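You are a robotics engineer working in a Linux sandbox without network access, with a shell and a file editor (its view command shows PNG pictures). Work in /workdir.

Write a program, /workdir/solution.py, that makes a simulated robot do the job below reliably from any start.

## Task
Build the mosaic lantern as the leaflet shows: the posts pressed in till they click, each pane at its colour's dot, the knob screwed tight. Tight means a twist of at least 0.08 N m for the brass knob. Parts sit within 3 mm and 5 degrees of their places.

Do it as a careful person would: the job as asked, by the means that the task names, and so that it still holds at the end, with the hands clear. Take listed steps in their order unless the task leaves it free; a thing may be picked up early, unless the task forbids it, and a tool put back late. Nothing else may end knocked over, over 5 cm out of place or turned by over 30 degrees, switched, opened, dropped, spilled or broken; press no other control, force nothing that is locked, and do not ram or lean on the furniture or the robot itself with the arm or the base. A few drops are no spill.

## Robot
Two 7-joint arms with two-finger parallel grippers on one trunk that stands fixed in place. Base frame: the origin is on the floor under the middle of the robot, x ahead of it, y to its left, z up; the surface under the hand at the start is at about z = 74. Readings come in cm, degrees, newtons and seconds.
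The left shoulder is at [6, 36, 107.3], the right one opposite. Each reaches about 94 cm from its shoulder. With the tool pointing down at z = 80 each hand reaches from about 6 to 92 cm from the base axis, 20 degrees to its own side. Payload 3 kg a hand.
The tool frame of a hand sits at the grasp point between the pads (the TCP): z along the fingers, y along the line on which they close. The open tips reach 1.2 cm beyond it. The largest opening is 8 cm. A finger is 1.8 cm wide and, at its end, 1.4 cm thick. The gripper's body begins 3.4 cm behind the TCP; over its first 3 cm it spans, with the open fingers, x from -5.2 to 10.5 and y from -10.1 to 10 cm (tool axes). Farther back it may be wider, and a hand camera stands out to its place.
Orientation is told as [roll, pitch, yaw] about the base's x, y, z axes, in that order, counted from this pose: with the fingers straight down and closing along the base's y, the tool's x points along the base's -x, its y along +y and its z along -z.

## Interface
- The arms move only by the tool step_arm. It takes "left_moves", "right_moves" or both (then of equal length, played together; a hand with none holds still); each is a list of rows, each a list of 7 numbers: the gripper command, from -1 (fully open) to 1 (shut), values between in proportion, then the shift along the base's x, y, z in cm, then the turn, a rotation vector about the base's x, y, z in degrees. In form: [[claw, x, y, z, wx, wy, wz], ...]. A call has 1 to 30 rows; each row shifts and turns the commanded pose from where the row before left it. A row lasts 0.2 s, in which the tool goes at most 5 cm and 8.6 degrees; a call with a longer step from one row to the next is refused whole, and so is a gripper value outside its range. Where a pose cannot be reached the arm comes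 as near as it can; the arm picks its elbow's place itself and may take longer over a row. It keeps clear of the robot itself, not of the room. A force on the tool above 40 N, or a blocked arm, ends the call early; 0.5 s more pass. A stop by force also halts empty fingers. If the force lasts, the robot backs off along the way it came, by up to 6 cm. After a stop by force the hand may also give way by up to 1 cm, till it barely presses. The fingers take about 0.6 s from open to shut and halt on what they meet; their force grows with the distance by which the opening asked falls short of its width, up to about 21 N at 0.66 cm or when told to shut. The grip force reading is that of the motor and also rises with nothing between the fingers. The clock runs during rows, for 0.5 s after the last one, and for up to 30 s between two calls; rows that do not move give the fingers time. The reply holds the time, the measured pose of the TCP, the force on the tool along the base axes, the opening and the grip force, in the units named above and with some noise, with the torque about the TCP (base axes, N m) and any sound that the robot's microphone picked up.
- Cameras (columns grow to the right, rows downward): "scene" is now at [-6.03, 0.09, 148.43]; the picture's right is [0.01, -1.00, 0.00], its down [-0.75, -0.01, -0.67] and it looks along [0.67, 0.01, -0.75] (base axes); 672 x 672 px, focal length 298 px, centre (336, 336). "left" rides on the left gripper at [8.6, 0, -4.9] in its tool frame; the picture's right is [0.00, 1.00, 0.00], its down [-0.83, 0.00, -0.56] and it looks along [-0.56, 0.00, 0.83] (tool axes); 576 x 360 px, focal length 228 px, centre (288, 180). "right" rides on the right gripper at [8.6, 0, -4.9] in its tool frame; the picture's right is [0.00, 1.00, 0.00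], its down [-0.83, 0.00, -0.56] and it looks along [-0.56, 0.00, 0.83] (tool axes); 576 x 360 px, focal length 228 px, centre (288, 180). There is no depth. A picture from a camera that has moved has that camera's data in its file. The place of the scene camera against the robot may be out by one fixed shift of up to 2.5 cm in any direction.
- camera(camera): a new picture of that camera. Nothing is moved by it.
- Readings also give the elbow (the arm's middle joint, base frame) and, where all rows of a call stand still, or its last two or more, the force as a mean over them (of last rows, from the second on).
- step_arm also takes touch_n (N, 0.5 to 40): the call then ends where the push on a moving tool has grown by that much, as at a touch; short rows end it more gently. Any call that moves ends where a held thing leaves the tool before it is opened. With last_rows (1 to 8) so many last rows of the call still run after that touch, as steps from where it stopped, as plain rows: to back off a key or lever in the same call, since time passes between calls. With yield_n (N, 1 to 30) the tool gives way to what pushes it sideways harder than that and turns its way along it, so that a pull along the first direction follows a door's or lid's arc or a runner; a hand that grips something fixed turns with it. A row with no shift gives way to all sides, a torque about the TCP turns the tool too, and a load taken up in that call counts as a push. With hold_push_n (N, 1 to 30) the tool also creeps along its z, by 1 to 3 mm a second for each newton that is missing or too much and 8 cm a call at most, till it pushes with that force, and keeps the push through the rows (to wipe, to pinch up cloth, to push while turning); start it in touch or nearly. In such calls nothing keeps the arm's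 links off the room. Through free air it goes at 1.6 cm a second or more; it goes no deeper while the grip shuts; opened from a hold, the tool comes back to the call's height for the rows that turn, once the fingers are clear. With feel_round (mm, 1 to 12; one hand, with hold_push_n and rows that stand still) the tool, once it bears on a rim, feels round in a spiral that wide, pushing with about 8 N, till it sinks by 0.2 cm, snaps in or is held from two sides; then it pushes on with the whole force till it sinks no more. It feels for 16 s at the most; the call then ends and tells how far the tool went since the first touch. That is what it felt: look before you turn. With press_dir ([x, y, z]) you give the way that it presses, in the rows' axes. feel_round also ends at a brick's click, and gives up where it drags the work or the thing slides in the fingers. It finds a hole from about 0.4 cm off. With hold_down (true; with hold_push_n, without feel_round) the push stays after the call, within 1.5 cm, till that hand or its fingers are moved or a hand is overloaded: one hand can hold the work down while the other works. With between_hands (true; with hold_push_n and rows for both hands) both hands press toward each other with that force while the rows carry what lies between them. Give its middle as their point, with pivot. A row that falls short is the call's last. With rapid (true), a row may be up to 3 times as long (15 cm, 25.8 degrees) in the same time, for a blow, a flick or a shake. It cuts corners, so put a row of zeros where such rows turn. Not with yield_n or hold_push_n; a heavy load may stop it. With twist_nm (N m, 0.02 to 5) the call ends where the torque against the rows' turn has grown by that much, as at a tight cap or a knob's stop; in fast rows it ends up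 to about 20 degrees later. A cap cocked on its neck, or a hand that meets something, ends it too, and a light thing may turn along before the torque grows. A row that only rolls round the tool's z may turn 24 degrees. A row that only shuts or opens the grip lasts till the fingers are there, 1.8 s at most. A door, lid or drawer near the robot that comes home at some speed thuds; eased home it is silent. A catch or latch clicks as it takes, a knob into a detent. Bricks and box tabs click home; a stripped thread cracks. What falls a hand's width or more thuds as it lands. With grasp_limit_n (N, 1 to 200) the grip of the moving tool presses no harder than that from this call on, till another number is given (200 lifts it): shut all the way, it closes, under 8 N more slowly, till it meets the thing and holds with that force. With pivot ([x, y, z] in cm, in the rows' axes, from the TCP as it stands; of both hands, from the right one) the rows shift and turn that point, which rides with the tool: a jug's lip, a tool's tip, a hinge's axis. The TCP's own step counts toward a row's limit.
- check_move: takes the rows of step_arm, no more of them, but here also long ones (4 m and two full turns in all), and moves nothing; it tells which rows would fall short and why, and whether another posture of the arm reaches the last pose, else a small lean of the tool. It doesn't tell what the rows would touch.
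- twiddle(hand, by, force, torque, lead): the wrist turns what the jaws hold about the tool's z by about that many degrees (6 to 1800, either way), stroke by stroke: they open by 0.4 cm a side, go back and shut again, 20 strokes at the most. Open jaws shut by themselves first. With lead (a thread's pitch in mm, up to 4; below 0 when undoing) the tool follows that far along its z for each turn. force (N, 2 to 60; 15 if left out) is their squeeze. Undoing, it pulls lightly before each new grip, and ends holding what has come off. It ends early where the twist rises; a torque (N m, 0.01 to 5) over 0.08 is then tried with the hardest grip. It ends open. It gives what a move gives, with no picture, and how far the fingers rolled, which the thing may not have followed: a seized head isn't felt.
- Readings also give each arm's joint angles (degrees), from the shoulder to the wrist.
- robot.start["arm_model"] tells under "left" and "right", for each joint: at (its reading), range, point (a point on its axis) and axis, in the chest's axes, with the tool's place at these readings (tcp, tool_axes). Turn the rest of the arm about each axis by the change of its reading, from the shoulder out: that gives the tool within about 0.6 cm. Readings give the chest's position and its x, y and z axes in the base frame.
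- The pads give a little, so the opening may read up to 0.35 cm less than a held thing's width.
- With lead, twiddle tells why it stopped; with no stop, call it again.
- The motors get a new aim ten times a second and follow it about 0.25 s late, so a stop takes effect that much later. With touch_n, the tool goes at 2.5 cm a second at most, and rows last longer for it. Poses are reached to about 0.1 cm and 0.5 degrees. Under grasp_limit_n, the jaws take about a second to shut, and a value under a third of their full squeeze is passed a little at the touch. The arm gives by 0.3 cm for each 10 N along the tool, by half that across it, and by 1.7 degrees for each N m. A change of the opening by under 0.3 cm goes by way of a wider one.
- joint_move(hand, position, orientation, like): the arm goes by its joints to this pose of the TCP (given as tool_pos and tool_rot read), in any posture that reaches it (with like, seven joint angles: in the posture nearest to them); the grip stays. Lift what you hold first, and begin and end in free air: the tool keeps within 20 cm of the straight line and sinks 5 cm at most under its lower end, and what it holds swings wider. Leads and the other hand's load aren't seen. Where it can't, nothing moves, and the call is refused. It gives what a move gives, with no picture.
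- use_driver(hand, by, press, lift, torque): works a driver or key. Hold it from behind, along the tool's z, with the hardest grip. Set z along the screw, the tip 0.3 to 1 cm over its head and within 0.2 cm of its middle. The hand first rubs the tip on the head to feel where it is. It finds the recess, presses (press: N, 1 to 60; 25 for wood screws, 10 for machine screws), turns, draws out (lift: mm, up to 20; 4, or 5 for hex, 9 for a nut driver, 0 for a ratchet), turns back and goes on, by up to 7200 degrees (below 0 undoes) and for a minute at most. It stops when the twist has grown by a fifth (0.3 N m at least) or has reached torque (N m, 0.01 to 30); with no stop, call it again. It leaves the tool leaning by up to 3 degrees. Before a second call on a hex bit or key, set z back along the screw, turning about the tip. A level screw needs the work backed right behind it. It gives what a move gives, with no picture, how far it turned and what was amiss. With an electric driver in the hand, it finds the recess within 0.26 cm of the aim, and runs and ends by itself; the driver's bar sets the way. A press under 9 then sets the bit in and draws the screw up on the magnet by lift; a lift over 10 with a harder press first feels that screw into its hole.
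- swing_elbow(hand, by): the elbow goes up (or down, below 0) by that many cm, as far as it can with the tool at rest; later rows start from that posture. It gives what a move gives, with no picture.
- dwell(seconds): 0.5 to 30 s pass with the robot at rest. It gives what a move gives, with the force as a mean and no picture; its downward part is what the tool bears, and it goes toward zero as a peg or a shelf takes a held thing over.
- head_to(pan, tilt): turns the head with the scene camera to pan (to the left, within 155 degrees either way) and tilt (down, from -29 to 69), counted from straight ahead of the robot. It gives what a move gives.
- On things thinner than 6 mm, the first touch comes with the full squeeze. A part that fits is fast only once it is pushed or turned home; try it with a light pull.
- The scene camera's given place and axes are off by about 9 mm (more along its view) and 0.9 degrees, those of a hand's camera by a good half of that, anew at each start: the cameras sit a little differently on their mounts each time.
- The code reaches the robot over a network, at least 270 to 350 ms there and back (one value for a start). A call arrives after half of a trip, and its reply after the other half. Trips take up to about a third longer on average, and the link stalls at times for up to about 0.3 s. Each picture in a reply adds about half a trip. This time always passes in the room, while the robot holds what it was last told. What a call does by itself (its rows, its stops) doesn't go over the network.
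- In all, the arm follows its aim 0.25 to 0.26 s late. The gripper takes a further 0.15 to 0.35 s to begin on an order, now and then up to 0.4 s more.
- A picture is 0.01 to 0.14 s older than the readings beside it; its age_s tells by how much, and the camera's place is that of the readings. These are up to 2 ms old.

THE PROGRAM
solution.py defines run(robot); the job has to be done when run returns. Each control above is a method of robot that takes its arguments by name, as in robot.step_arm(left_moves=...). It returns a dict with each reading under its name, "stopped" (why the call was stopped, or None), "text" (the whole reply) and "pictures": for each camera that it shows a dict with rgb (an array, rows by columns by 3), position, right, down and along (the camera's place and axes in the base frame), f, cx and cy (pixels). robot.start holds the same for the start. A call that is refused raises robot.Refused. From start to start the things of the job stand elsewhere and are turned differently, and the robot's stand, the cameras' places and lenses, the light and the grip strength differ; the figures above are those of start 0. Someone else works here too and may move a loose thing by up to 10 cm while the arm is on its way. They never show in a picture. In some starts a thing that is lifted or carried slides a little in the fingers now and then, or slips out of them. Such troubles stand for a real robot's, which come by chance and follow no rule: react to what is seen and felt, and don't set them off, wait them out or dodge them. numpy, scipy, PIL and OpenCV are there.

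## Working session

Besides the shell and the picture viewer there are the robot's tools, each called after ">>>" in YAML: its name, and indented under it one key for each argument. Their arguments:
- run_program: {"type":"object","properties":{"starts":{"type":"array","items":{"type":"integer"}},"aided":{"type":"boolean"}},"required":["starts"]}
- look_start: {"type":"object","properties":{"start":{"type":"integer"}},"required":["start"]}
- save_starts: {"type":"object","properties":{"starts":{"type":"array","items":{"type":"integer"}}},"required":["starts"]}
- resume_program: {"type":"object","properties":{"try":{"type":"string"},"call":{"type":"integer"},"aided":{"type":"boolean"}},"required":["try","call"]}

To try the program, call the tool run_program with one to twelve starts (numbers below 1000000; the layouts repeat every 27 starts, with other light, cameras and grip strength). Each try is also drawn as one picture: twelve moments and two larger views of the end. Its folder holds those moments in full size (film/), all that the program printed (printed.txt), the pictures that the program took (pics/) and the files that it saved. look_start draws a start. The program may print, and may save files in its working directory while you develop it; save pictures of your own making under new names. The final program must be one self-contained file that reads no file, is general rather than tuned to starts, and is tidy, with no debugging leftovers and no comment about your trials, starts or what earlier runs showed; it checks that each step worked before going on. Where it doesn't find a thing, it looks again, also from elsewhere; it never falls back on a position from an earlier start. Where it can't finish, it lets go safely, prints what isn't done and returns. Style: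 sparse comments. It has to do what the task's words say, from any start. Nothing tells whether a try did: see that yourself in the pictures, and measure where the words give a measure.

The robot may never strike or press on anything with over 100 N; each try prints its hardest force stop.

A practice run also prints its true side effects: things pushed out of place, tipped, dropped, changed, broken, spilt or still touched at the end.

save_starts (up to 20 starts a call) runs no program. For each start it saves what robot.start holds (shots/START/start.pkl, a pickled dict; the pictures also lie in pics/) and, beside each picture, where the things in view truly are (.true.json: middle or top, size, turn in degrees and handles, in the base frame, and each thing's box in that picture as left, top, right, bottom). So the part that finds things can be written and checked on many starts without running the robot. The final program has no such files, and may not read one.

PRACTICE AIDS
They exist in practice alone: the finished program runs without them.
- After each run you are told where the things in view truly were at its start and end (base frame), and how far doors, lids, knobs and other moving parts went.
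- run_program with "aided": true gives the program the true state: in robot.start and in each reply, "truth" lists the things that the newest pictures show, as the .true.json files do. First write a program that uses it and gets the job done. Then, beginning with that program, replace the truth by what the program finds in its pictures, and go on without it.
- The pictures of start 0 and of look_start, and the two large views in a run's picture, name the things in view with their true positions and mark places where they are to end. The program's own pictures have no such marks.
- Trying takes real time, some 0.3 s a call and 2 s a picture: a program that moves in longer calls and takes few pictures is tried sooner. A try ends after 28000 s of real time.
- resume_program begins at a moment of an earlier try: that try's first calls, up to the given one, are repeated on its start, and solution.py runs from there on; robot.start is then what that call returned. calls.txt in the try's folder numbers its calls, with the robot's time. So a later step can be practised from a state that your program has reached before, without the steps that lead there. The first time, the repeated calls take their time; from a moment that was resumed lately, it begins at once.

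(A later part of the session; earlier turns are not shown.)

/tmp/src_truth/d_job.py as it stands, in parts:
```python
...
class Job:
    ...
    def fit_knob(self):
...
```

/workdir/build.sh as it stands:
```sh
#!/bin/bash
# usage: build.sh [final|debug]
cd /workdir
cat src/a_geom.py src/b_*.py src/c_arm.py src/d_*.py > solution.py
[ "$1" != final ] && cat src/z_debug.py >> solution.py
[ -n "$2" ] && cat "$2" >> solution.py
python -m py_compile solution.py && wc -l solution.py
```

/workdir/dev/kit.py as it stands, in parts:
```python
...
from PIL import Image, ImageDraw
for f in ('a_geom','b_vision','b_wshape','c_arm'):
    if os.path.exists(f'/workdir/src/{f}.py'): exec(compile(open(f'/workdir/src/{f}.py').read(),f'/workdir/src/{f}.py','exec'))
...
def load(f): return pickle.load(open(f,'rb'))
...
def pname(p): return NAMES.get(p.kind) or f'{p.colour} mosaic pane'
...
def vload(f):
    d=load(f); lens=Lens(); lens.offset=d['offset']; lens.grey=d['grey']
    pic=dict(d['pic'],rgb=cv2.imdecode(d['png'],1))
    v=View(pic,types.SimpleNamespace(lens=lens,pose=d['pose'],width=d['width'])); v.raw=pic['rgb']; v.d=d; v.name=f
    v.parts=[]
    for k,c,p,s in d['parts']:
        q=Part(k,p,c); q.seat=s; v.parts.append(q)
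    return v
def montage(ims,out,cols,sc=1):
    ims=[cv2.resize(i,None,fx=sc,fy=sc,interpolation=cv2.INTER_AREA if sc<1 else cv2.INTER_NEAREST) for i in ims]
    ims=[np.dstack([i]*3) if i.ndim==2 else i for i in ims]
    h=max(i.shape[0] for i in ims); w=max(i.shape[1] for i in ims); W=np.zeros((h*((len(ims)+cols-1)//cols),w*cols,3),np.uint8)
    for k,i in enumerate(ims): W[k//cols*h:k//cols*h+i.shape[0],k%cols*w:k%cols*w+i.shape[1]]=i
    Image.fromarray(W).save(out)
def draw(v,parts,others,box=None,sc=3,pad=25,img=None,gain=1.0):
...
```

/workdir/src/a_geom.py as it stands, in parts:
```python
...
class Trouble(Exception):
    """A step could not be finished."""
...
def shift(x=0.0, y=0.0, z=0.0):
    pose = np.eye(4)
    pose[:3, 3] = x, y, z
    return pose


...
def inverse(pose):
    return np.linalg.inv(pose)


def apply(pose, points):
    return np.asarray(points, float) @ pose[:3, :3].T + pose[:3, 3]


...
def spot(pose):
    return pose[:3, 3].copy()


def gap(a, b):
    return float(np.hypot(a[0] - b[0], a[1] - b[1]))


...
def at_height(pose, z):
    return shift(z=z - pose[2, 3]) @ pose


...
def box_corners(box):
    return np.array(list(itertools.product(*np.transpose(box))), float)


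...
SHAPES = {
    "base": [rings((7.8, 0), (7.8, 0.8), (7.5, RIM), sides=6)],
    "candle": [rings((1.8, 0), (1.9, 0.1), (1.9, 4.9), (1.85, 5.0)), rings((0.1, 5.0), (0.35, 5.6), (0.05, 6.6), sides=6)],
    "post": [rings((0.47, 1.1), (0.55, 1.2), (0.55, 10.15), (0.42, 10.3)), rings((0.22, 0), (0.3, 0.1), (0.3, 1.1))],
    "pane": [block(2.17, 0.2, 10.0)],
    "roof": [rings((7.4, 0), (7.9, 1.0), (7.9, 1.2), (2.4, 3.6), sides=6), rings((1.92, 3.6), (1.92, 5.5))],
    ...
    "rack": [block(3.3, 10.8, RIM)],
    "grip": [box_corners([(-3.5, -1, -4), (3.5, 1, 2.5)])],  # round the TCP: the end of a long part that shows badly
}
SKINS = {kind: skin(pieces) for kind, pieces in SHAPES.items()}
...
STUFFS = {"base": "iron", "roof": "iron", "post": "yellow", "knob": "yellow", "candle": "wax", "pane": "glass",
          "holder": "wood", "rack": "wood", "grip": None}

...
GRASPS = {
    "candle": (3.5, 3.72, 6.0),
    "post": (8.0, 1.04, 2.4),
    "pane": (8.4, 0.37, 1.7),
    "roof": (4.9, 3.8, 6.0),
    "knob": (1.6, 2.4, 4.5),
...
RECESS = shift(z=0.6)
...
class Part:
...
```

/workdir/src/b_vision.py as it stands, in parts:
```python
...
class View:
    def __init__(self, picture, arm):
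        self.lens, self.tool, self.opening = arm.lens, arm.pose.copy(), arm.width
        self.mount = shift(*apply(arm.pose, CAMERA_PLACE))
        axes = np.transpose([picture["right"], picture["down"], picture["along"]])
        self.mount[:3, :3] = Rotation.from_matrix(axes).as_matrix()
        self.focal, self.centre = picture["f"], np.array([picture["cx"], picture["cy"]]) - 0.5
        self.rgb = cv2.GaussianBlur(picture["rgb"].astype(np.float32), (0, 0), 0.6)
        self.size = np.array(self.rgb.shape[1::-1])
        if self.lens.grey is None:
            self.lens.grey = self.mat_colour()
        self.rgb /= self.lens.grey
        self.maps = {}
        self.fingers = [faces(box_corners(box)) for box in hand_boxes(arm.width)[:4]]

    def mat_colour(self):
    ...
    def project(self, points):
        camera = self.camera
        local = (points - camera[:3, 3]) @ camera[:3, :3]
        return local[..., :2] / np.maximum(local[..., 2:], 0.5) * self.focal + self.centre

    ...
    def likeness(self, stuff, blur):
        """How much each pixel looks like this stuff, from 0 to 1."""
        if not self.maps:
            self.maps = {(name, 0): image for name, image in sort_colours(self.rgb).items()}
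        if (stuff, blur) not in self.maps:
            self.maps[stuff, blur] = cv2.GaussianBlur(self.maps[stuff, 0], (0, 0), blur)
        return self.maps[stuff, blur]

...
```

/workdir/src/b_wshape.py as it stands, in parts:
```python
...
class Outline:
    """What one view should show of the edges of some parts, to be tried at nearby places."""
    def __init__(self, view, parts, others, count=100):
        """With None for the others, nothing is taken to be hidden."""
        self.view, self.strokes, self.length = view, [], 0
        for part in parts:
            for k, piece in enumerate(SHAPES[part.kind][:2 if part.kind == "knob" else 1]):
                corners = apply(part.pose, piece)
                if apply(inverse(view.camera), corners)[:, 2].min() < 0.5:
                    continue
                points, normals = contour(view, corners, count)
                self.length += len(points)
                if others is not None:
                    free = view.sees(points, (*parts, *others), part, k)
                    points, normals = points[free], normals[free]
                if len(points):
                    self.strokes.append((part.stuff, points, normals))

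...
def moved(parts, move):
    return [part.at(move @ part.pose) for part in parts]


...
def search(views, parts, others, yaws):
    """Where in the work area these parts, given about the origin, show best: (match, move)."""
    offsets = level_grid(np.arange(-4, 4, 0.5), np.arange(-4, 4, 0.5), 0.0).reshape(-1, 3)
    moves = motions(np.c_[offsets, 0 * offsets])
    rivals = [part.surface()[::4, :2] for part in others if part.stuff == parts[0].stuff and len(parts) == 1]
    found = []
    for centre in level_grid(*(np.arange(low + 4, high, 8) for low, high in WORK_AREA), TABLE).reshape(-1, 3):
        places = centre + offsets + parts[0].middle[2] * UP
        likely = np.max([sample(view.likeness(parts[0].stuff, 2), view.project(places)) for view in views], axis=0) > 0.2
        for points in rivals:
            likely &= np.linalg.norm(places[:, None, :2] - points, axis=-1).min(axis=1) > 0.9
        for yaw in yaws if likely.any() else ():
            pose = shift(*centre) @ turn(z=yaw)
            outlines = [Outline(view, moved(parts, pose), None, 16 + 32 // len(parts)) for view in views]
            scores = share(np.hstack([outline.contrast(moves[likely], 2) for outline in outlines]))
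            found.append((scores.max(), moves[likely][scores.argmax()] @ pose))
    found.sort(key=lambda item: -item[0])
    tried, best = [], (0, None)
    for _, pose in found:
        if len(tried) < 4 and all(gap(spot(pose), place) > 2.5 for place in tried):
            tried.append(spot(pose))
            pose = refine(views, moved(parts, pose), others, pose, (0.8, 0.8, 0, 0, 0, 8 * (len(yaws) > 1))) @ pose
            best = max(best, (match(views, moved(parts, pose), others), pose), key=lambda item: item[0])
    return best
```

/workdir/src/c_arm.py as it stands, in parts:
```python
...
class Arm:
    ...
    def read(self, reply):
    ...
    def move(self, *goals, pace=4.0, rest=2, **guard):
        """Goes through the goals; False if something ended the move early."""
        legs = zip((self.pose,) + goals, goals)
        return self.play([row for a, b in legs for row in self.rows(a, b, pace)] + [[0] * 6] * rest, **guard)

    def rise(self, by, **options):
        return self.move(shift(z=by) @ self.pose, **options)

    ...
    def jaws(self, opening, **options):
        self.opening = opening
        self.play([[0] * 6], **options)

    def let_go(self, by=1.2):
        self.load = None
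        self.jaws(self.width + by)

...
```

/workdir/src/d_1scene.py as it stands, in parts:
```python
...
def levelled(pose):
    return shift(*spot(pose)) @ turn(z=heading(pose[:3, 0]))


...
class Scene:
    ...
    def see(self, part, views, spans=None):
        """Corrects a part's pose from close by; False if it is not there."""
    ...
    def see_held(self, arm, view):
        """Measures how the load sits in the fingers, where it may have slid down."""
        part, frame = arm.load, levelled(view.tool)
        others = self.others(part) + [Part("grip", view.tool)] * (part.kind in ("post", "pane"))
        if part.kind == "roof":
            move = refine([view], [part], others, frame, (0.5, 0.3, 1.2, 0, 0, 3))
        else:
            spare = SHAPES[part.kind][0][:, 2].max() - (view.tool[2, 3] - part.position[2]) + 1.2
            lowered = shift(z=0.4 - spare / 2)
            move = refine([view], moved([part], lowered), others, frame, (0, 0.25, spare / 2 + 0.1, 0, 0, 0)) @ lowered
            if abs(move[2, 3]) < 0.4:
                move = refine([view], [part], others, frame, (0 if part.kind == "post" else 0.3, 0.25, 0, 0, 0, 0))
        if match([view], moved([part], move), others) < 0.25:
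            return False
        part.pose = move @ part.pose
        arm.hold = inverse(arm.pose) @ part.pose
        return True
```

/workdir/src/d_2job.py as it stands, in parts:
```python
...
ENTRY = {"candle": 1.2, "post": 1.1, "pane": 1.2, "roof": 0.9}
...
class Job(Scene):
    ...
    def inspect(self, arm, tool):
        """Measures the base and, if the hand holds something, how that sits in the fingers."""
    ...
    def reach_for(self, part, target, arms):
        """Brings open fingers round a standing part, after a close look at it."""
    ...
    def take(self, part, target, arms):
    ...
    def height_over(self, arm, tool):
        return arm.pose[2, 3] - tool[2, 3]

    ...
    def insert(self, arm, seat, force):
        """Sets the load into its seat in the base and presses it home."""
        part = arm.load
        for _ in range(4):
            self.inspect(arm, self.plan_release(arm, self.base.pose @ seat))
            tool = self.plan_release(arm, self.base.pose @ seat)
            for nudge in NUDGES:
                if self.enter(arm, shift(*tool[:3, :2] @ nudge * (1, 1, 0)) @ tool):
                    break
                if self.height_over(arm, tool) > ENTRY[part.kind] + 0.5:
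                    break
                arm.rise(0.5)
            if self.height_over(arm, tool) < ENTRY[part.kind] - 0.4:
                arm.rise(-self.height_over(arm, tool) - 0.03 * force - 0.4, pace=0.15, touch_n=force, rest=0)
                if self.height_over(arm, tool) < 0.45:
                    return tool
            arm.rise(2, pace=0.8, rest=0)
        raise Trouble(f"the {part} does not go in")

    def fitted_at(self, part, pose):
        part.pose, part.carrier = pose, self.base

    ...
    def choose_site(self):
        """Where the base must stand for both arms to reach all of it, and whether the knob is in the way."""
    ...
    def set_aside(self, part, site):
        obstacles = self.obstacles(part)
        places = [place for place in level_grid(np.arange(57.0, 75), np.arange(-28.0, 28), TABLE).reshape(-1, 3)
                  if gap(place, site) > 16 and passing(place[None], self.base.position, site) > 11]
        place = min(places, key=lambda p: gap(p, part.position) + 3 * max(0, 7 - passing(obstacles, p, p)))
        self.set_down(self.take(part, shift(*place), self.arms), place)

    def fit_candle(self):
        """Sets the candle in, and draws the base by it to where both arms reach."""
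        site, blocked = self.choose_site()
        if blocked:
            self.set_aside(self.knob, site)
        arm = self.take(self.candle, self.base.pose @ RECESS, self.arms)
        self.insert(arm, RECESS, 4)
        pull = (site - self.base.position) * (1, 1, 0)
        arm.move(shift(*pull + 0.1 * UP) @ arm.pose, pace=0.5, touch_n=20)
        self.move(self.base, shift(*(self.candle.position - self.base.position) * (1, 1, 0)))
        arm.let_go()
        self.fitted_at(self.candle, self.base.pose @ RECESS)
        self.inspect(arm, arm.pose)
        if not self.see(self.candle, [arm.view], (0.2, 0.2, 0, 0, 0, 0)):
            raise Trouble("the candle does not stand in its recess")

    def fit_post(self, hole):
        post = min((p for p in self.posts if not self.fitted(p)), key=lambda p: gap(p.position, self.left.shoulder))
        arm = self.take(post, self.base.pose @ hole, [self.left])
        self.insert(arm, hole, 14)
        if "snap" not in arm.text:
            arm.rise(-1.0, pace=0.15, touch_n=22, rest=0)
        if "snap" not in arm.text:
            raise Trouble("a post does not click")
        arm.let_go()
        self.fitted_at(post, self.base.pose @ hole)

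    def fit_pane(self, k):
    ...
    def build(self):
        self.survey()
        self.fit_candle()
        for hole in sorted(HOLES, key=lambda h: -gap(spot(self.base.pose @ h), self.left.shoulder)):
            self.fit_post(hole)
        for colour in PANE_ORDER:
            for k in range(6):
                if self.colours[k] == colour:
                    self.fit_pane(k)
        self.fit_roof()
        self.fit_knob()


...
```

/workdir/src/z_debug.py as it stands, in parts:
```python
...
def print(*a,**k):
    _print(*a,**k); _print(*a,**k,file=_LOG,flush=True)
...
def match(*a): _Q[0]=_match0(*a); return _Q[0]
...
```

View /tmp/a.png

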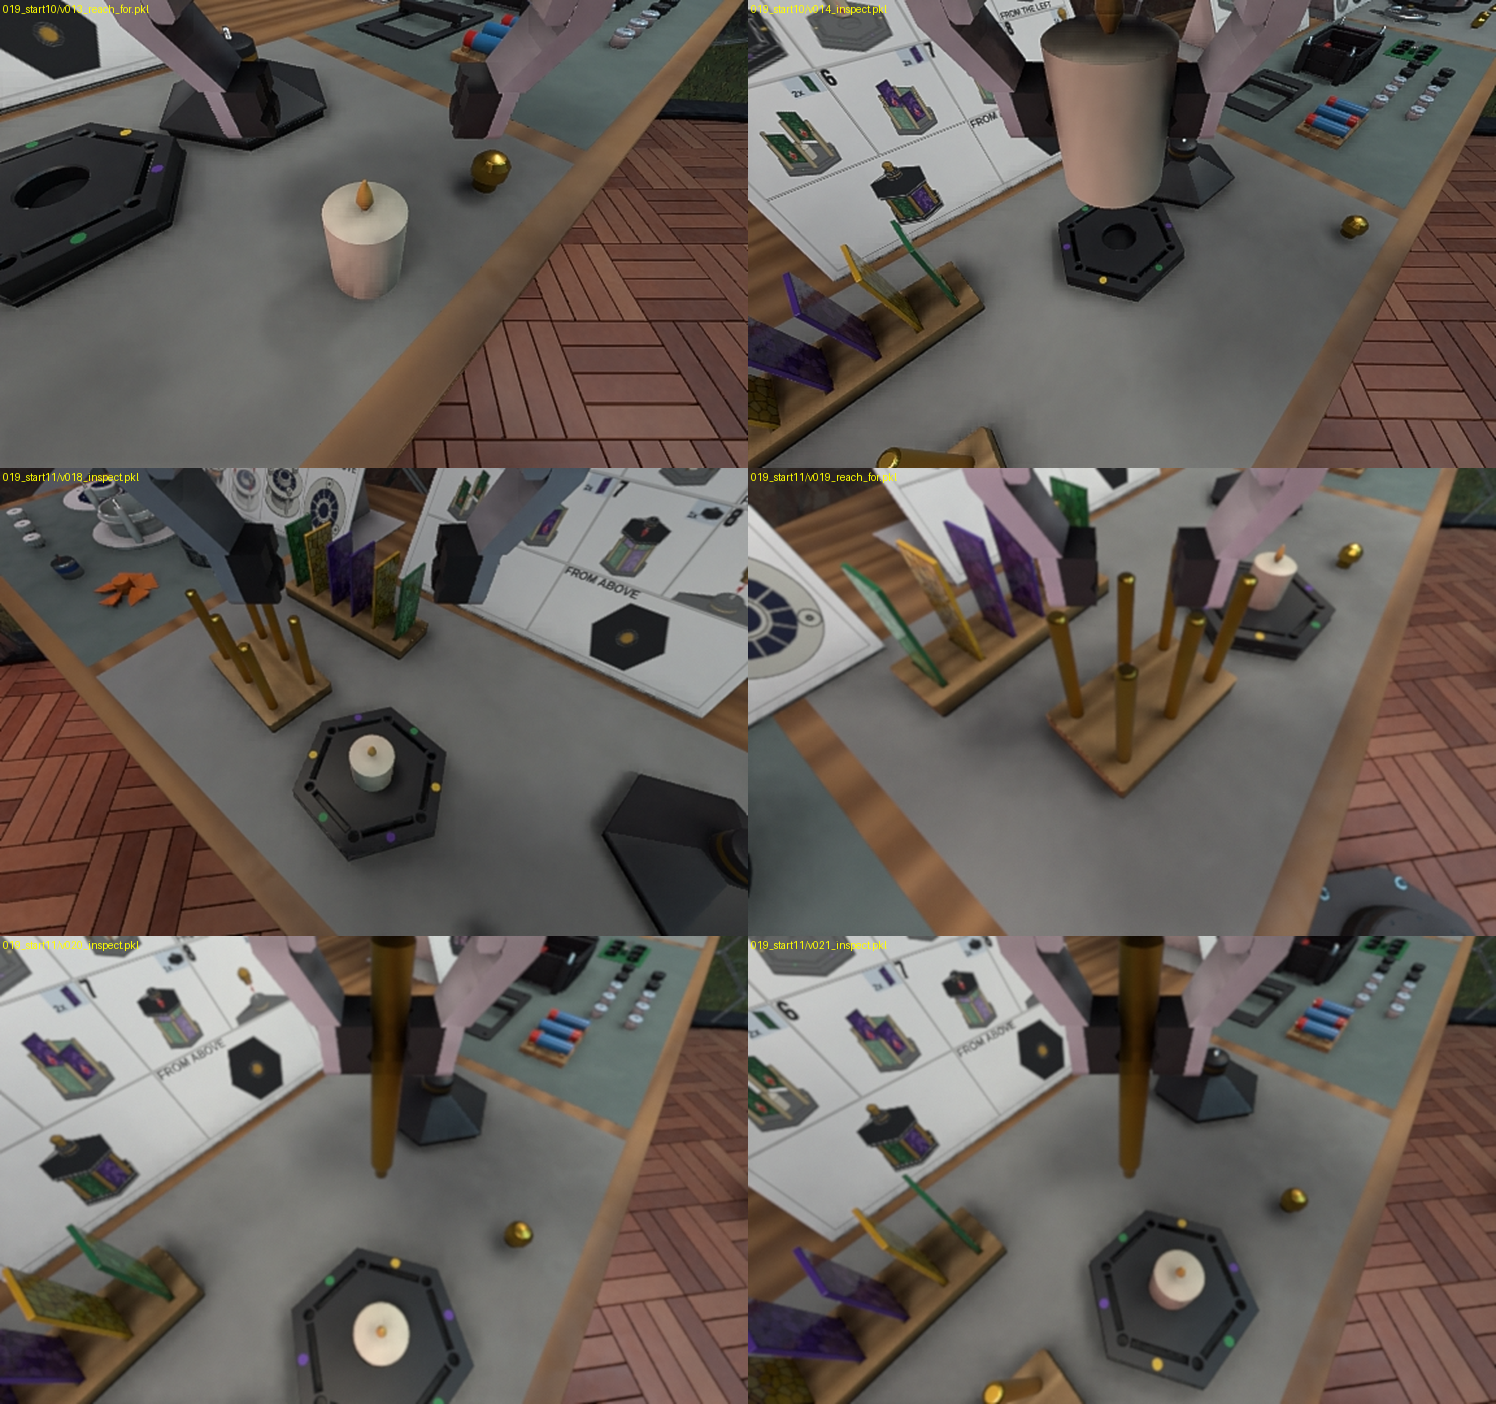

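```bash
cd /workdir && cat dev/t_held.py; cat > /tmp/t.py <<'E'
exec(open('/workdir/dev/kit.py').read())
v=vload('runs/019_start10/v014_inspect.pkl')
r,g,b=np.log(v.rgb+.05).transpose(2,0,1)
for row in range(190,350,10): print(row,[(round(float((r-g)[row,c]),2),round(float((g-b)[row,c]),2),round(float(v.rgb[row,c,1]),2)) for c in (265,280,297,315,330)])
print(v.lens.grey)
E
python /tmp/t.py
```

```text
exec(open('/workdir/dev/kit.py').read())
kind=sys.argv[1]; rng=np.random.default_rng(0); R=[]; ims=[]
for run in sorted(glob.glob('runs/018_*')+glob.glob('runs/015_*')):
    for f in sorted(glob.glob(run+'/v*take.pkl')+glob.glob(run+'/v*aim.pkl')):
        d=load(f)
        if d['load'] is None or d['parts'][d['load']][0]!=kind: continue
        v=vload(f); p=v.parts[d['load']]
        t=min((t for t in d['truth'] if t['name']==pname(p)),key=lambda t:np.linalg.norm(t['centre']-p.middle))
        off=t['centre']-apply(p.pose,[0,0,t['size'][2]/2]); T=shift(*off)@p.pose
        p.pose=shift(z=1.0)@T
        others=[q for q in v.parts if q is not p]
        frame=shift(*spot(v.tool))@turn(z=heading(v.tool[:3,0]))
        t0=time.time()
        p.pose=shift(z=-1.5)@p.pose
        p.pose=refine([v],[p],others,frame,(0,0,2,1.5,0,0))@p.pose
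        e=(spot(p.pose)-spot(T))@frame[:3,:3]
        R.append([*e,match([v],[p],others),time.time()-t0,'aim' in f])
        ims.append((abs(e[2]),f,v,p,others))
R=np.array(R)
for a in(0,1):
    r=R[R[:,-1]==a]; print(kind,len(r),'mean',r.mean(0),'sd',r.std(0),'\n max',np.abs(r).max(0),'minmatch',np.sort(r[:,3])[:4], 'n>.25',(abs(r[:,2])>.25).sum())
ims.sort(key=lambda x:-x[0]); print([(round(float(e),2),f[5:-4]) for e,f,*_ in ims[:8]])
def foot(v,p,o):
    im=draw(v,[p],o,(576,360),1); c=v.project(p.position); im=(v.rgb*150).clip(0,255).astype(np.uint8)
    O=Outline(v,[p],o,200); sc=4; x0,y0=(c-[25,45]).astype(int); M=np.float32([[sc,0,(-x0+.5)*sc-.5],[0,sc,(-y0+.5)*sc-.5]]); im=cv2.warpAffine(im,M,(200,360),flags=cv2.INTER_CUBIC)
    for _,q,_ in O.strokes:
        for x in v.project(q)@M[:,:2].T+M[:,2]: cv2.circle(im,tuple((x*16).astype(int)),12,(255,0,0),-1,cv2.LINE_AA,4)
    return im[::-1,::-1]
montage([foot(v,p,o) for _,_,v,p,o in ims[:8]],f'/tmp/{kind}.png',8)
190 [(-0.02, -0.06, 0.32), (0.0, -0.12, 0.3), (-0.04, -0.08, 0.31), (-0.0, -0.06, 0.33), (-0.01, -0.06, 0.31)]
200 [(-0.05, -0.07, 0.32), (0.09, 0.03, 0.37), (0.17, 0.08, 1.13), (-0.56, 0.33, 0.88), (-0.0, -0.01, 1.07)]
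210 [(0.01, 0.04, 0.84), (0.12, 0.08, 1.0), (0.2, 0.09, 1.13), (0.23, 0.09, 1.26), (-0.01, 0.0, 1.12)]
220 [(0.02, 0.05, 0.82), (0.13, 0.09, 1.0), (0.19, 0.1, 1.12), (0.22, 0.1, 1.26), (0.15, 0.05, 1.22)]
230 [(0.03, 0.06, 0.8), (0.13, 0.08, 0.98), (0.19, 0.11, 1.13), (0.22, 0.1, 1.24), (0.22, 0.08, 1.23)]
240 [(0.05, 0.06, 0.8), (0.13, 0.09, 0.94), (0.2, 0.1, 1.12), (0.22, 0.1, 1.21), (0.22, 0.09, 1.2)]
250 [(0.05, 0.07, 0.77), (0.14, 0.1, 0.91), (0.2, 0.1, 1.09), (0.21, 0.11, 1.2), (0.23, 0.09, 1.18)]
260 [(0.07, 0.07, 0.74), (0.14, 0.09, 0.9), (0.19, 0.1, 1.07), (0.22, 0.11, 1.19), (0.22, 0.09, 1.18)]
270 [(0.07, 0.08, 0.76), (0.14, 0.09, 0.92), (0.2, 0.11, 1.04), (0.2, 0.11, 1.19), (0.23, 0.09, 1.19)]
280 [(0.07, 0.08, 0.74), (0.14, 0.1, 0.92), (0.2, 0.1, 1.03), (0.22, 0.09, 1.15), (0.22, 0.11, 1.19)]
290 [(0.09, 0.08, 0.72), (0.14, 0.1, 0.92), (0.2, 0.1, 1.02), (0.21, 0.11, 1.15), (0.23, 0.1, 1.19)]
300 [(0.1, 0.09, 0.69), (0.14, 0.09, 0.92), (0.2, 0.1, 1.02), (0.21, 0.12, 1.12), (0.22, 0.1, 1.18)]
310 [(0.09, 0.1, 0.7), (0.12, 0.09, 0.92), (0.14, 0.11, 0.92), (0.17, 0.1, 1.12), (0.22, 0.1, 1.18)]
320 [(0.07, 0.1, 0.55), (0.07, 0.1, 0.6), (0.08, 0.1, 0.61), (0.09, 0.11, 0.67), (0.11, 0.1, 0.7)]
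330 [(0.06, 0.09, 0.33), (0.08, 0.08, 0.36), (0.12, 0.13, 0.39), (0.12, 0.11, 0.42), (0.11, 0.1, 0.49)]
340 [(0.09, -0.08, 0.21), (0.1, -0.09, 0.16), (0.51, 0.77, 0.32), (0.11, 0.05, 0.29), (0.09, 0.05, 0.33)]
[105.444 106.313 104.241]
```

```bash
cd /workdir && cat > /tmp/t.py <<'E'
exec(open('/workdir/dev/kit.py').read())
v=vload('runs/019_start10/v014_inspect.pkl')
p=v.parts[v.d['load']]; others=[q for q in v.parts if q is not p]
ims=[]
for dz in np.arange(-1.2,0.5,0.1):
    print(round(dz,1),round(match([v],moved([p],shift(z=dz)),others),2))
ims=[draw(v,[p],others,(260,220),3),draw(v,[p],others,(260,220),3,img=v.likeness('wax',1))]
montage(ims,'/tmp/a.png',2)
E
python /tmp/t.py
```

```text
-1.2 0.23
-1.1 0.24
-1.0 0.25
-0.9 0.27
-0.8 0.3
-0.7 0.33
-0.6 0.35
-0.5 0.32
-0.4 0.3
-0.3 0.31
-0.2 0.32
-0.1 0.36
0.0 0.42
0.1 0.5
0.2 0.44
0.3 0.37
0.4 0.32
```

View /tmp/a.png

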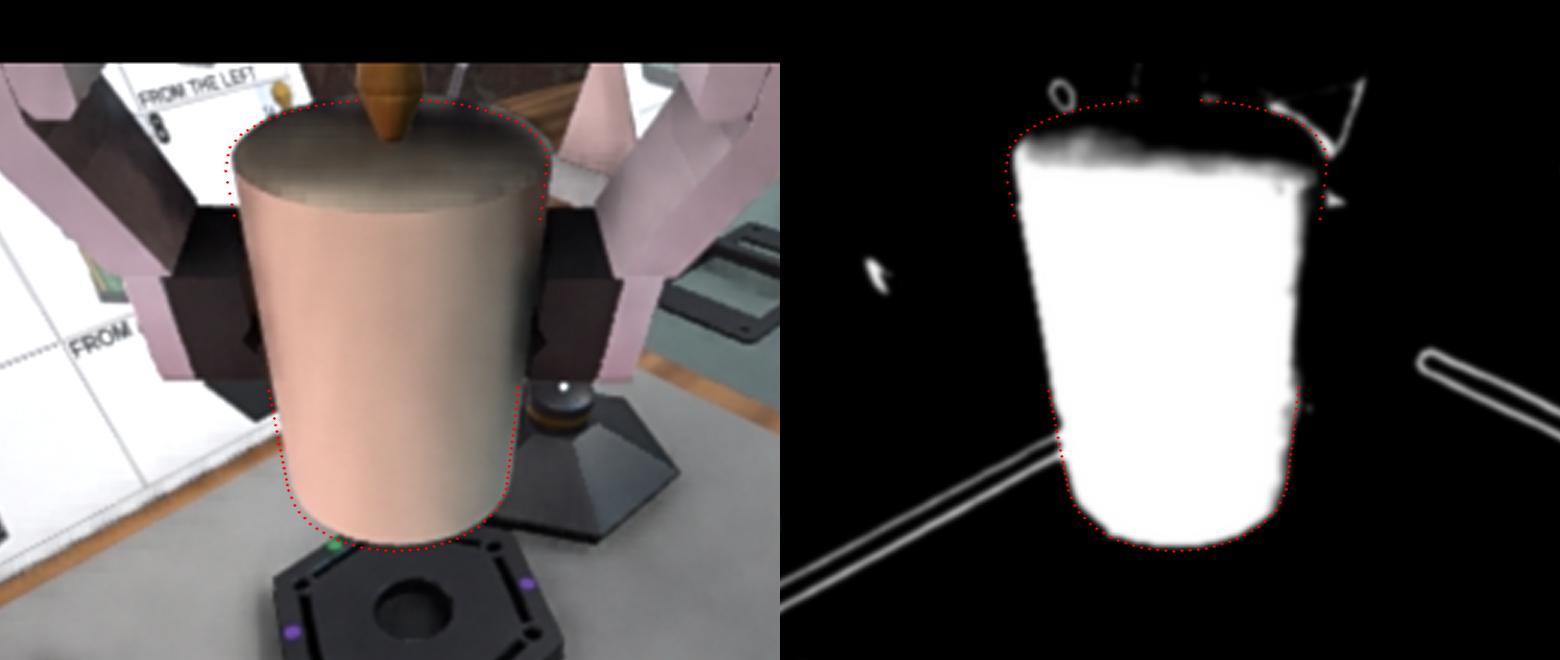

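```bash
cd /workdir && python - <<'E'
import re
def sub(f,a,b):
    s=open(f).read(); assert s.count(a)==1,(f,a,s.count(a)); open(f,'w').write(s.replace(a,b))
sub('src/a_geom.py','''    "grip": [box_corners([(-3.5, -1, -4), (3.5, 1, 2.5)])],  # round the TCP: the end of a long part that shows badly
''','')
sub('src/a_geom.py',', "grip": None}','}')
sub('src/b_vision.py','''        self.maps = {}
        self.fingers''','''        self.maps = {}
        self.shade = 1.2 if arm.load and arm.load.kind != "knob" else -np.inf  # a load shows well only past the fingertips
        self.fingers''')
sub('src/b_wshape.py','''                self.length += len(points)
''','''                lit = apply(inverse(view.tool), points)[:, 2] > view.shade
                points, normals = points[lit], normals[lit]
                self.length += len(points)
''')
sub('src/b_wshape.py',''' if part.stuff == parts[0].stuff and len(parts) == 1]
''',''' if part.stuff == parts[0].stuff]
    room = 0.4 * np.ptp(SHAPES[parts[0].kind][0][:, :2], axis=0).min()
''')
sub('src/b_wshape.py','.min(axis=1) > 0.9','.min(axis=1) > room')
sub('src/d_1scene.py','''        part, frame = arm.load, levelled(view.tool)
        others = self.others(part) + [Part("grip", view.tool)] * (part.kind in ("post", "pane"))
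''','''        part, frame, others = arm.load, levelled(view.tool), self.others(arm.load)
''')
sub('dev/kit.py',"types.SimpleNamespace(lens=lens,pose=d['pose'],width=d['width'])","types.SimpleNamespace(lens=lens,pose=d['pose'],width=d['width'],load=Part(d['parts'][d['load']][0]) if d['load'] is not None else None)")
sub('dev/kit.py',"('a_geom','b_vision','b_wshape','c_arm')","('a_geom','b_vision','b_wshape','c_arm','d_1scene')")
E
cat > dev/t_held2.py <<'E'
exec(open('/workdir/dev/kit.py').read())
kind=sys.argv[1]; R=[]; ims=[]; rng=np.random.default_rng(0)
runs=sorted(sum((glob.glob(f'runs/{r}_*') for r in sys.argv[2:]),[]))
for run in runs:
    for f in sorted(glob.glob(run+'/v*aim.pkl')+glob.glob(run+'/v*inspect.pkl')+glob.glob(run+'/v*fit_knob.pkl')):
        d=load(f)
        if d['load'] is None or d['parts'][d['load']][0]!=kind or not d['truth']: continue
        v=vload(f); p=v.parts[d['load']]
        ts=[t for t in d['truth'] if t['name']==pname(p)]
        if not ts: continue
        t=min(ts,key=lambda t:np.linalg.norm(t['centre']-p.middle))
        off=t['centre']-apply(p.pose,[0,0,t['size'][2]/2]); T=shift(*off)@p.pose
        nominal=v.tool[2,3]-GRASPS[kind][0]
        if kind!='roof': p.pose=at_height(p.pose,nominal)
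        S=Scene(); S.parts=v.parts; arm=types.SimpleNamespace(load=p,pose=v.tool)
        t0=time.time(); ok=S.see_held(arm,v); others=S.others(p)
        e=(spot(p.pose)-spot(T))@levelled(v.tool)[:3,:3]
        R.append([*e,match([v],[p],others),time.time()-t0,ok])
        ims.append((abs(e[2])+(not ok),f,v,p,others))
r=np.array(R); print(kind,len(r),'mean',r.mean(0),'sd',r.std(0),'\n max',np.abs(r).max(0),'minmatch',np.sort(r[:,3])[:6], 'n>.25',(abs(r[:,2])>.25).sum())
ims.sort(key=lambda x:-x[0]); print([(round(float(e),2),f[5:-4]) for e,f,*_ in ims[:8]])
def foot(v,p,o):
    c=v.project(p.position); im=(v.rgb*150).clip(0,255).astype(np.uint8)
    O=Outline(v,[p],o,200); sc=3; x0,y0=(c-[33,40]).astype(int); M=np.float32([[sc,0,(-x0+.5)*sc-.5],[0,sc,(-y0+.5)*sc-.5]]); im=cv2.warpAffine(im,M,(200,330),flags=cv2.INTER_CUBIC)
    for _,q,_ in O.strokes:
        for x in v.project(q)@M[:,:2].T+M[:,2]: cv2.circle(im,tuple((x*16).astype(int)),12,(255,0,0),-1,cv2.LINE_AA,4)
    return im[::-1,::-1]
montage([foot(v,p,o) for _,_,v,p,o in ims[:8]],f'/tmp/{kind}.png',8)
E
for k in post pane candle; do python dev/t_held2.py $k 015 018 019; done
```

```text
post 57 mean [-0.001  0.018 -0.076  0.698  0.036  1.   ] sd [0.046 0.041 0.079 0.046 0.005 0.   ] 
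 max [0.123 0.113 0.362 0.766 0.048 1.   ] minmatch [0.547 0.564 0.594 0.596 0.604 0.652] n>.25 2
[(0.36, '018_start8/v036_aim'), (0.32, '018_start4/v024_aim'), (0.18, '018_start4/v044_aim'), (0.17, '015_start3/v047_aim'), (0.17, '018_start6/v056_aim'), (0.16, '015_start3/v053_aim'), (0.16, '018_start4/v056_aim'), (0.15, '018_start8/v030_aim')]
pane 51 mean [-0.013 -0.004 -0.015  0.87   0.056  1.   ] sd [0.059 0.044 0.063 0.04  0.009 0.   ] 
 max [0.176 0.138 0.211 0.911 0.084 1.   ] minmatch [0.709 0.746 0.752 0.815 0.836 0.838] n>.25 0
[(0.21, '015_start1/v059_aim'), (0.13, '018_start9/v085_aim'), (0.12, '018_start7/v088_aim'), (0.11, '015_start2/v077_aim'), (0.1, '018_start4/v076_aim'), (0.1, '018_start6/v096_aim'), (0.09, '018_start9/v064_aim'), (0.09, '015_start2/v059_aim')]
candle 11 mean [0.014 0.004 0.058 0.734 0.035 1.   ] sd [0.052 0.037 0.125 0.143 0.007 0.   ] 
 max [0.125 0.068 0.42  0.89  0.054 1.   ] minmatch [0.432 0.523 0.621 0.7   0.767 0.775] n>.25 1
[(0.42, '015_start1/v016_aim'), (0.12, '018_start7/v016_aim'), (0.1, '019_start10/v014_inspect'), (0.05, '018_start8/v016_aim'), (0.04, '015_start3/v016_aim'), (0.04, '019_start11/v017_inspect'), (0.04, '018_start4/v016_aim'), (0.03, '018_start9/v018_aim')]
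```

```bash
cd /workdir && cat > /tmp/ed.py <<'E'
def sub(f,a,b):
    f='/workdir/src/'+f; s=open(f).read(); assert s.count(a)==1,(f,a,s.count(a)); open(f,'w').write(s.replace(a,b))
def between(f,start,end,new):
    f='/workdir/src/'+f; s=open(f).read(); assert s.count(start)==1,(start,s.count(start)); i=s.index(start); j=s.index(end,i+1) if end else len(s); open(f,'w').write(s[:i]+new+s[j:])
E
cp /tmp/ed.py dev/ed.py; python - <<'E'
exec(open('/workdir/dev/ed.py').read())
between('d_2job.py','    def fit_candle(self):','    def fit_post(','''    def fit_candle(self):
        arm = self.take(self.candle, self.base.pose @ RECESS, self.arms)
        self.insert(arm, RECESS, 6)
        arm.let_go()
        self.fitted_at(self.candle, self.base.pose @ RECESS)
        self.inspect(arm, arm.pose)
        if not self.see(self.candle, [arm.view], (0.2, 0.2, 0, 0, 0, 0)):
            raise Trouble("the candle does not stand in its recess")

    def draw_base_near(self):
        """Slides the base, by the candle in it, to where both arms reach all of it."""
        for _ in range(3):
            site, blocked = self.choose_site()
            if blocked:
                self.set_aside(self.knob, site)
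            elif gap(site, self.base.position) < 2:
                return
            pull = shift(*(site - self.base.position) * (1, 1, 0))
            arm = self.reach_for(self.candle, pull @ self.candle.pose, self.arms)
            arm.jaws(0.0)
            start = spot(arm.pose)
            arm.move(pull @ arm.pose, pace=0.5, touch_n=20)
            self.move(self.base, shift(*(spot(arm.pose) - start) * (1, 1, 0)))
            arm.let_go()
            self.inspect(arm, arm.pose)

''')
between('d_2job.py','''            if self.height_over(arm, tool) < ENTRY[part.kind] - 0.4:
                arm.rise(-self''','            arm.rise(2, pace','''            for _ in range(3 if self.height_over(arm, tool) < ENTRY[part.kind] - 0.4 else 0):
                arm.rise(-self.height_over(arm, tool) - 0.03 * force - 0.5, pace=0.15, touch_n=force, rest=0)
                if self.height_over(arm, tool) < 0.4:
                    return tool
''')
sub('d_2job.py','''        self.fit_candle()
''','''        self.fit_candle()
        self.draw_base_near()
''')
E
./build.sh debug
```

```text
1267 solution.py
```

>>> run_program:
  starts: [10,11]
  aided: true

```text
start 10: the program ran to its end; ended at 410 s after 213 calls; force stops 0; side effects: none; picture: runs/020_start10/film.png
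truly, at the start (base frame, cm): lantern base middle [76.0, 4.0, 74.9], turned -90.0 degrees; pillar candle middle [58.4, -6.4, 77.3], turned 135.0 degrees; lantern roof middle [79.4, -11.3, 77.2], turned -90.0 degrees; yellow mosaic pane middle [82.9, 35.4, 79.4], turned 0.0 degrees; green mosaic pane middle [82.9, 39.0, 79.4], turned 0.0 degrees; purple mosaic pane middle [82.9, 31.8, 79.4], turned 0.0 degrees; yellow mosaic pane middle [82.9, 24.6, 79.4], turned 0.0 degrees; green mosaic pane middle [82.9, 21.0, 79.4], turned 0.0 degrees; purple mosaic pane middle [82.9, 28.2, 79.4], turned 0.0 degrees; brass knob middle [57.6, -17.4, 75.3], turned 54.0 degrees; brass post middle [64.8, 36.7, 79.8], turned -97.0 degrees; brass post middle [64.1, 31.8, 79.8], turned -97.0 degrees; brass post middle [63.5, 26.8, 79.8], turned -97.0 degrees; brass post middle [69.7, 36.1, 79.8], turned -97.0 degrees; brass post middle [69.1, 31.1, 79.8], turned -97.0 degrees; brass post middle [68.5, 26.2, 79.8], turned -97.0 degrees
truly, at the end (base frame, cm): lantern base middle [68.2, 3.8, 74.9], turned -90.0 degrees; pillar candle middle [68.2, 3.8, 77.9], turned 136.0 degrees; lantern roof middle [79.4, -11.3, 77.2], turned -90.0 degrees; yellow mosaic pane middle [82.9, 35.4, 79.4], turned 0.0 degrees; green mosaic pane middle [82.9, 39.0, 79.4], turned 0.0 degrees; purple mosaic pane middle [82.9, 31.8, 79.4], turned 0.0 degrees; yellow mosaic pane middle [82.9, 24.6, 79.4], turned 0.0 degrees; green mosaic pane middle [82.9, 21.0, 79.4], turned 0.0 degrees; purple mosaic pane middle [82.9, 28.2, 79.4], turned 0.0 degrees; brass knob middle [57.6, -17.4, 75.3], turned 54.0 degrees; brass post middle [68.2, -2.2, 79.9], turned -121.0 degrees; brass post middle [73.4, 6.8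, 79.9], turned -120.0 degrees; brass post middle [73.4, 0.8, 79.9], turned -120.0 degrees; brass post middle [63.0, 6.8, 79.9], turned -120.0 degrees; brass post middle [63.0, 0.8, 79.9], turned -105.0 degrees; brass post middle [68.3, 9.8, 79.9], turned -90.0 degrees
   enter 156.6 post False [-0.02 -0.06  0.85]
   enter 162.1 post False [0.05 0.   0.9 ]
   enter 168.8 post False [ 0.03 -0.    0.83]
   enter 176.7 post False [-0.05 -0.01  1.09]
   enter 181.8 post False [ 0.02 -0.    0.96]
   enter 309.3 post False [ 0.09 -0.07  0.83]
Not done: no hand can get at the yellow pane

start 11: the program ran to its end; ended at 408 s after 202 calls; force stops 0; side effects: none; picture: runs/020_start11/film.png
truly, at the start (base frame, cm): lantern base middle [74.7, -5.9, 74.9], turned -97.0 degrees; pillar candle middle [58.2, 2.5, 77.3], turned 58.0 degrees; lantern roof middle [76.6, -28.2, 77.2], turned -70.0 degrees; yellow mosaic pane middle [82.9, 21.3, 79.4], turned 0.0 degrees; green mosaic pane middle [82.9, 24.9, 79.4], turned 0.0 degrees; purple mosaic pane middle [82.9, 17.7, 79.4], turned 0.0 degrees; yellow mosaic pane middle [82.9, 10.5, 79.4], turned 0.0 degrees; green mosaic pane middle [82.9, 6.9, 79.4], turned 0.0 degrees; purple mosaic pane middle [82.9, 14.1, 79.4], turned 0.0 degrees; brass knob middle [60.0, -17.1, 75.3], turned 172.0 degrees; brass post middle [65.6, 21.2, 79.8], turned -98.0 degrees; brass post middle [64.9, 16.2, 79.8], turned -98.0 degrees; brass post middle [64.3, 11.3, 79.8], turned -98.0 degrees; brass post middle [70.6, 20.5, 79.8], turned -98.0 degrees; brass post middle [69.9, 15.6, 79.8], turned -98.0 degrees; brass post middle [69.2, 10.6, 79.8], turned -98.0 degrees
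truly, at the end (base frame, cm): lantern base middle [65.4, -1.7, 74.9], turned -95.0 degrees; pillar candle middle [65.3, -1.7, 77.9], turned 51.0 degrees; lantern roof middle [76.6, -28.2, 77.2], turned -70.0 degrees; yellow mosaic pane middle [82.9, 21.3, 79.4], turned 0.0 degrees; green mosaic pane middle [82.9, 24.9, 79.4], turned 0.0 degrees; purple mosaic pane middle [82.9, 17.7, 79.4], turned 0.0 degrees; yellow mosaic pane middle [63.1, 3.3, 79.6], turned 25.0 degrees; green mosaic pane middle [82.9, 6.9, 79.4], turned 0.0 degrees; purple mosaic pane middle [82.9, 14.1, 79.4], turned 0.0 degrees; brass knob middle [60.0, -17.1, 75.3], turned 172.0 degrees; brass post middle [70.3, -5.2, 79.9], turned -95.0 degrees; brass post middle [70.9, 0.8, 79.9], turned -95.0 degrees; brass post middle [64.8, -7.7, 79.9], turned -111.0 degrees; brass post middle [66.0, 4.3, 79.9], turned -96.0 degrees; brass post middle [59.9, -4.2, 79.9], turned -95.0 degrees; brass post middle [60.5, 1.8, 79.9], turned -80.0 degrees
   held 151.7 post True q0.56 [-0.    0.04 -0.87] ERR [0.11 0.06 0.18] tilt 0.4/1
   enter 160.8 post False [0.01 0.05 0.99]
   enter 232.7 post False [ 0.05 -0.1   1.06]
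   enter 317.9 post False [ 0.06 -0.03  0.83]
   see 397.2 yellow pane False q0.04 [0. 0. 0.] lean 0.0 ERR [-0.01  0.37  0.  ] tilt 0.0/4
Not done: a yellow pane does not stand in its slot
```

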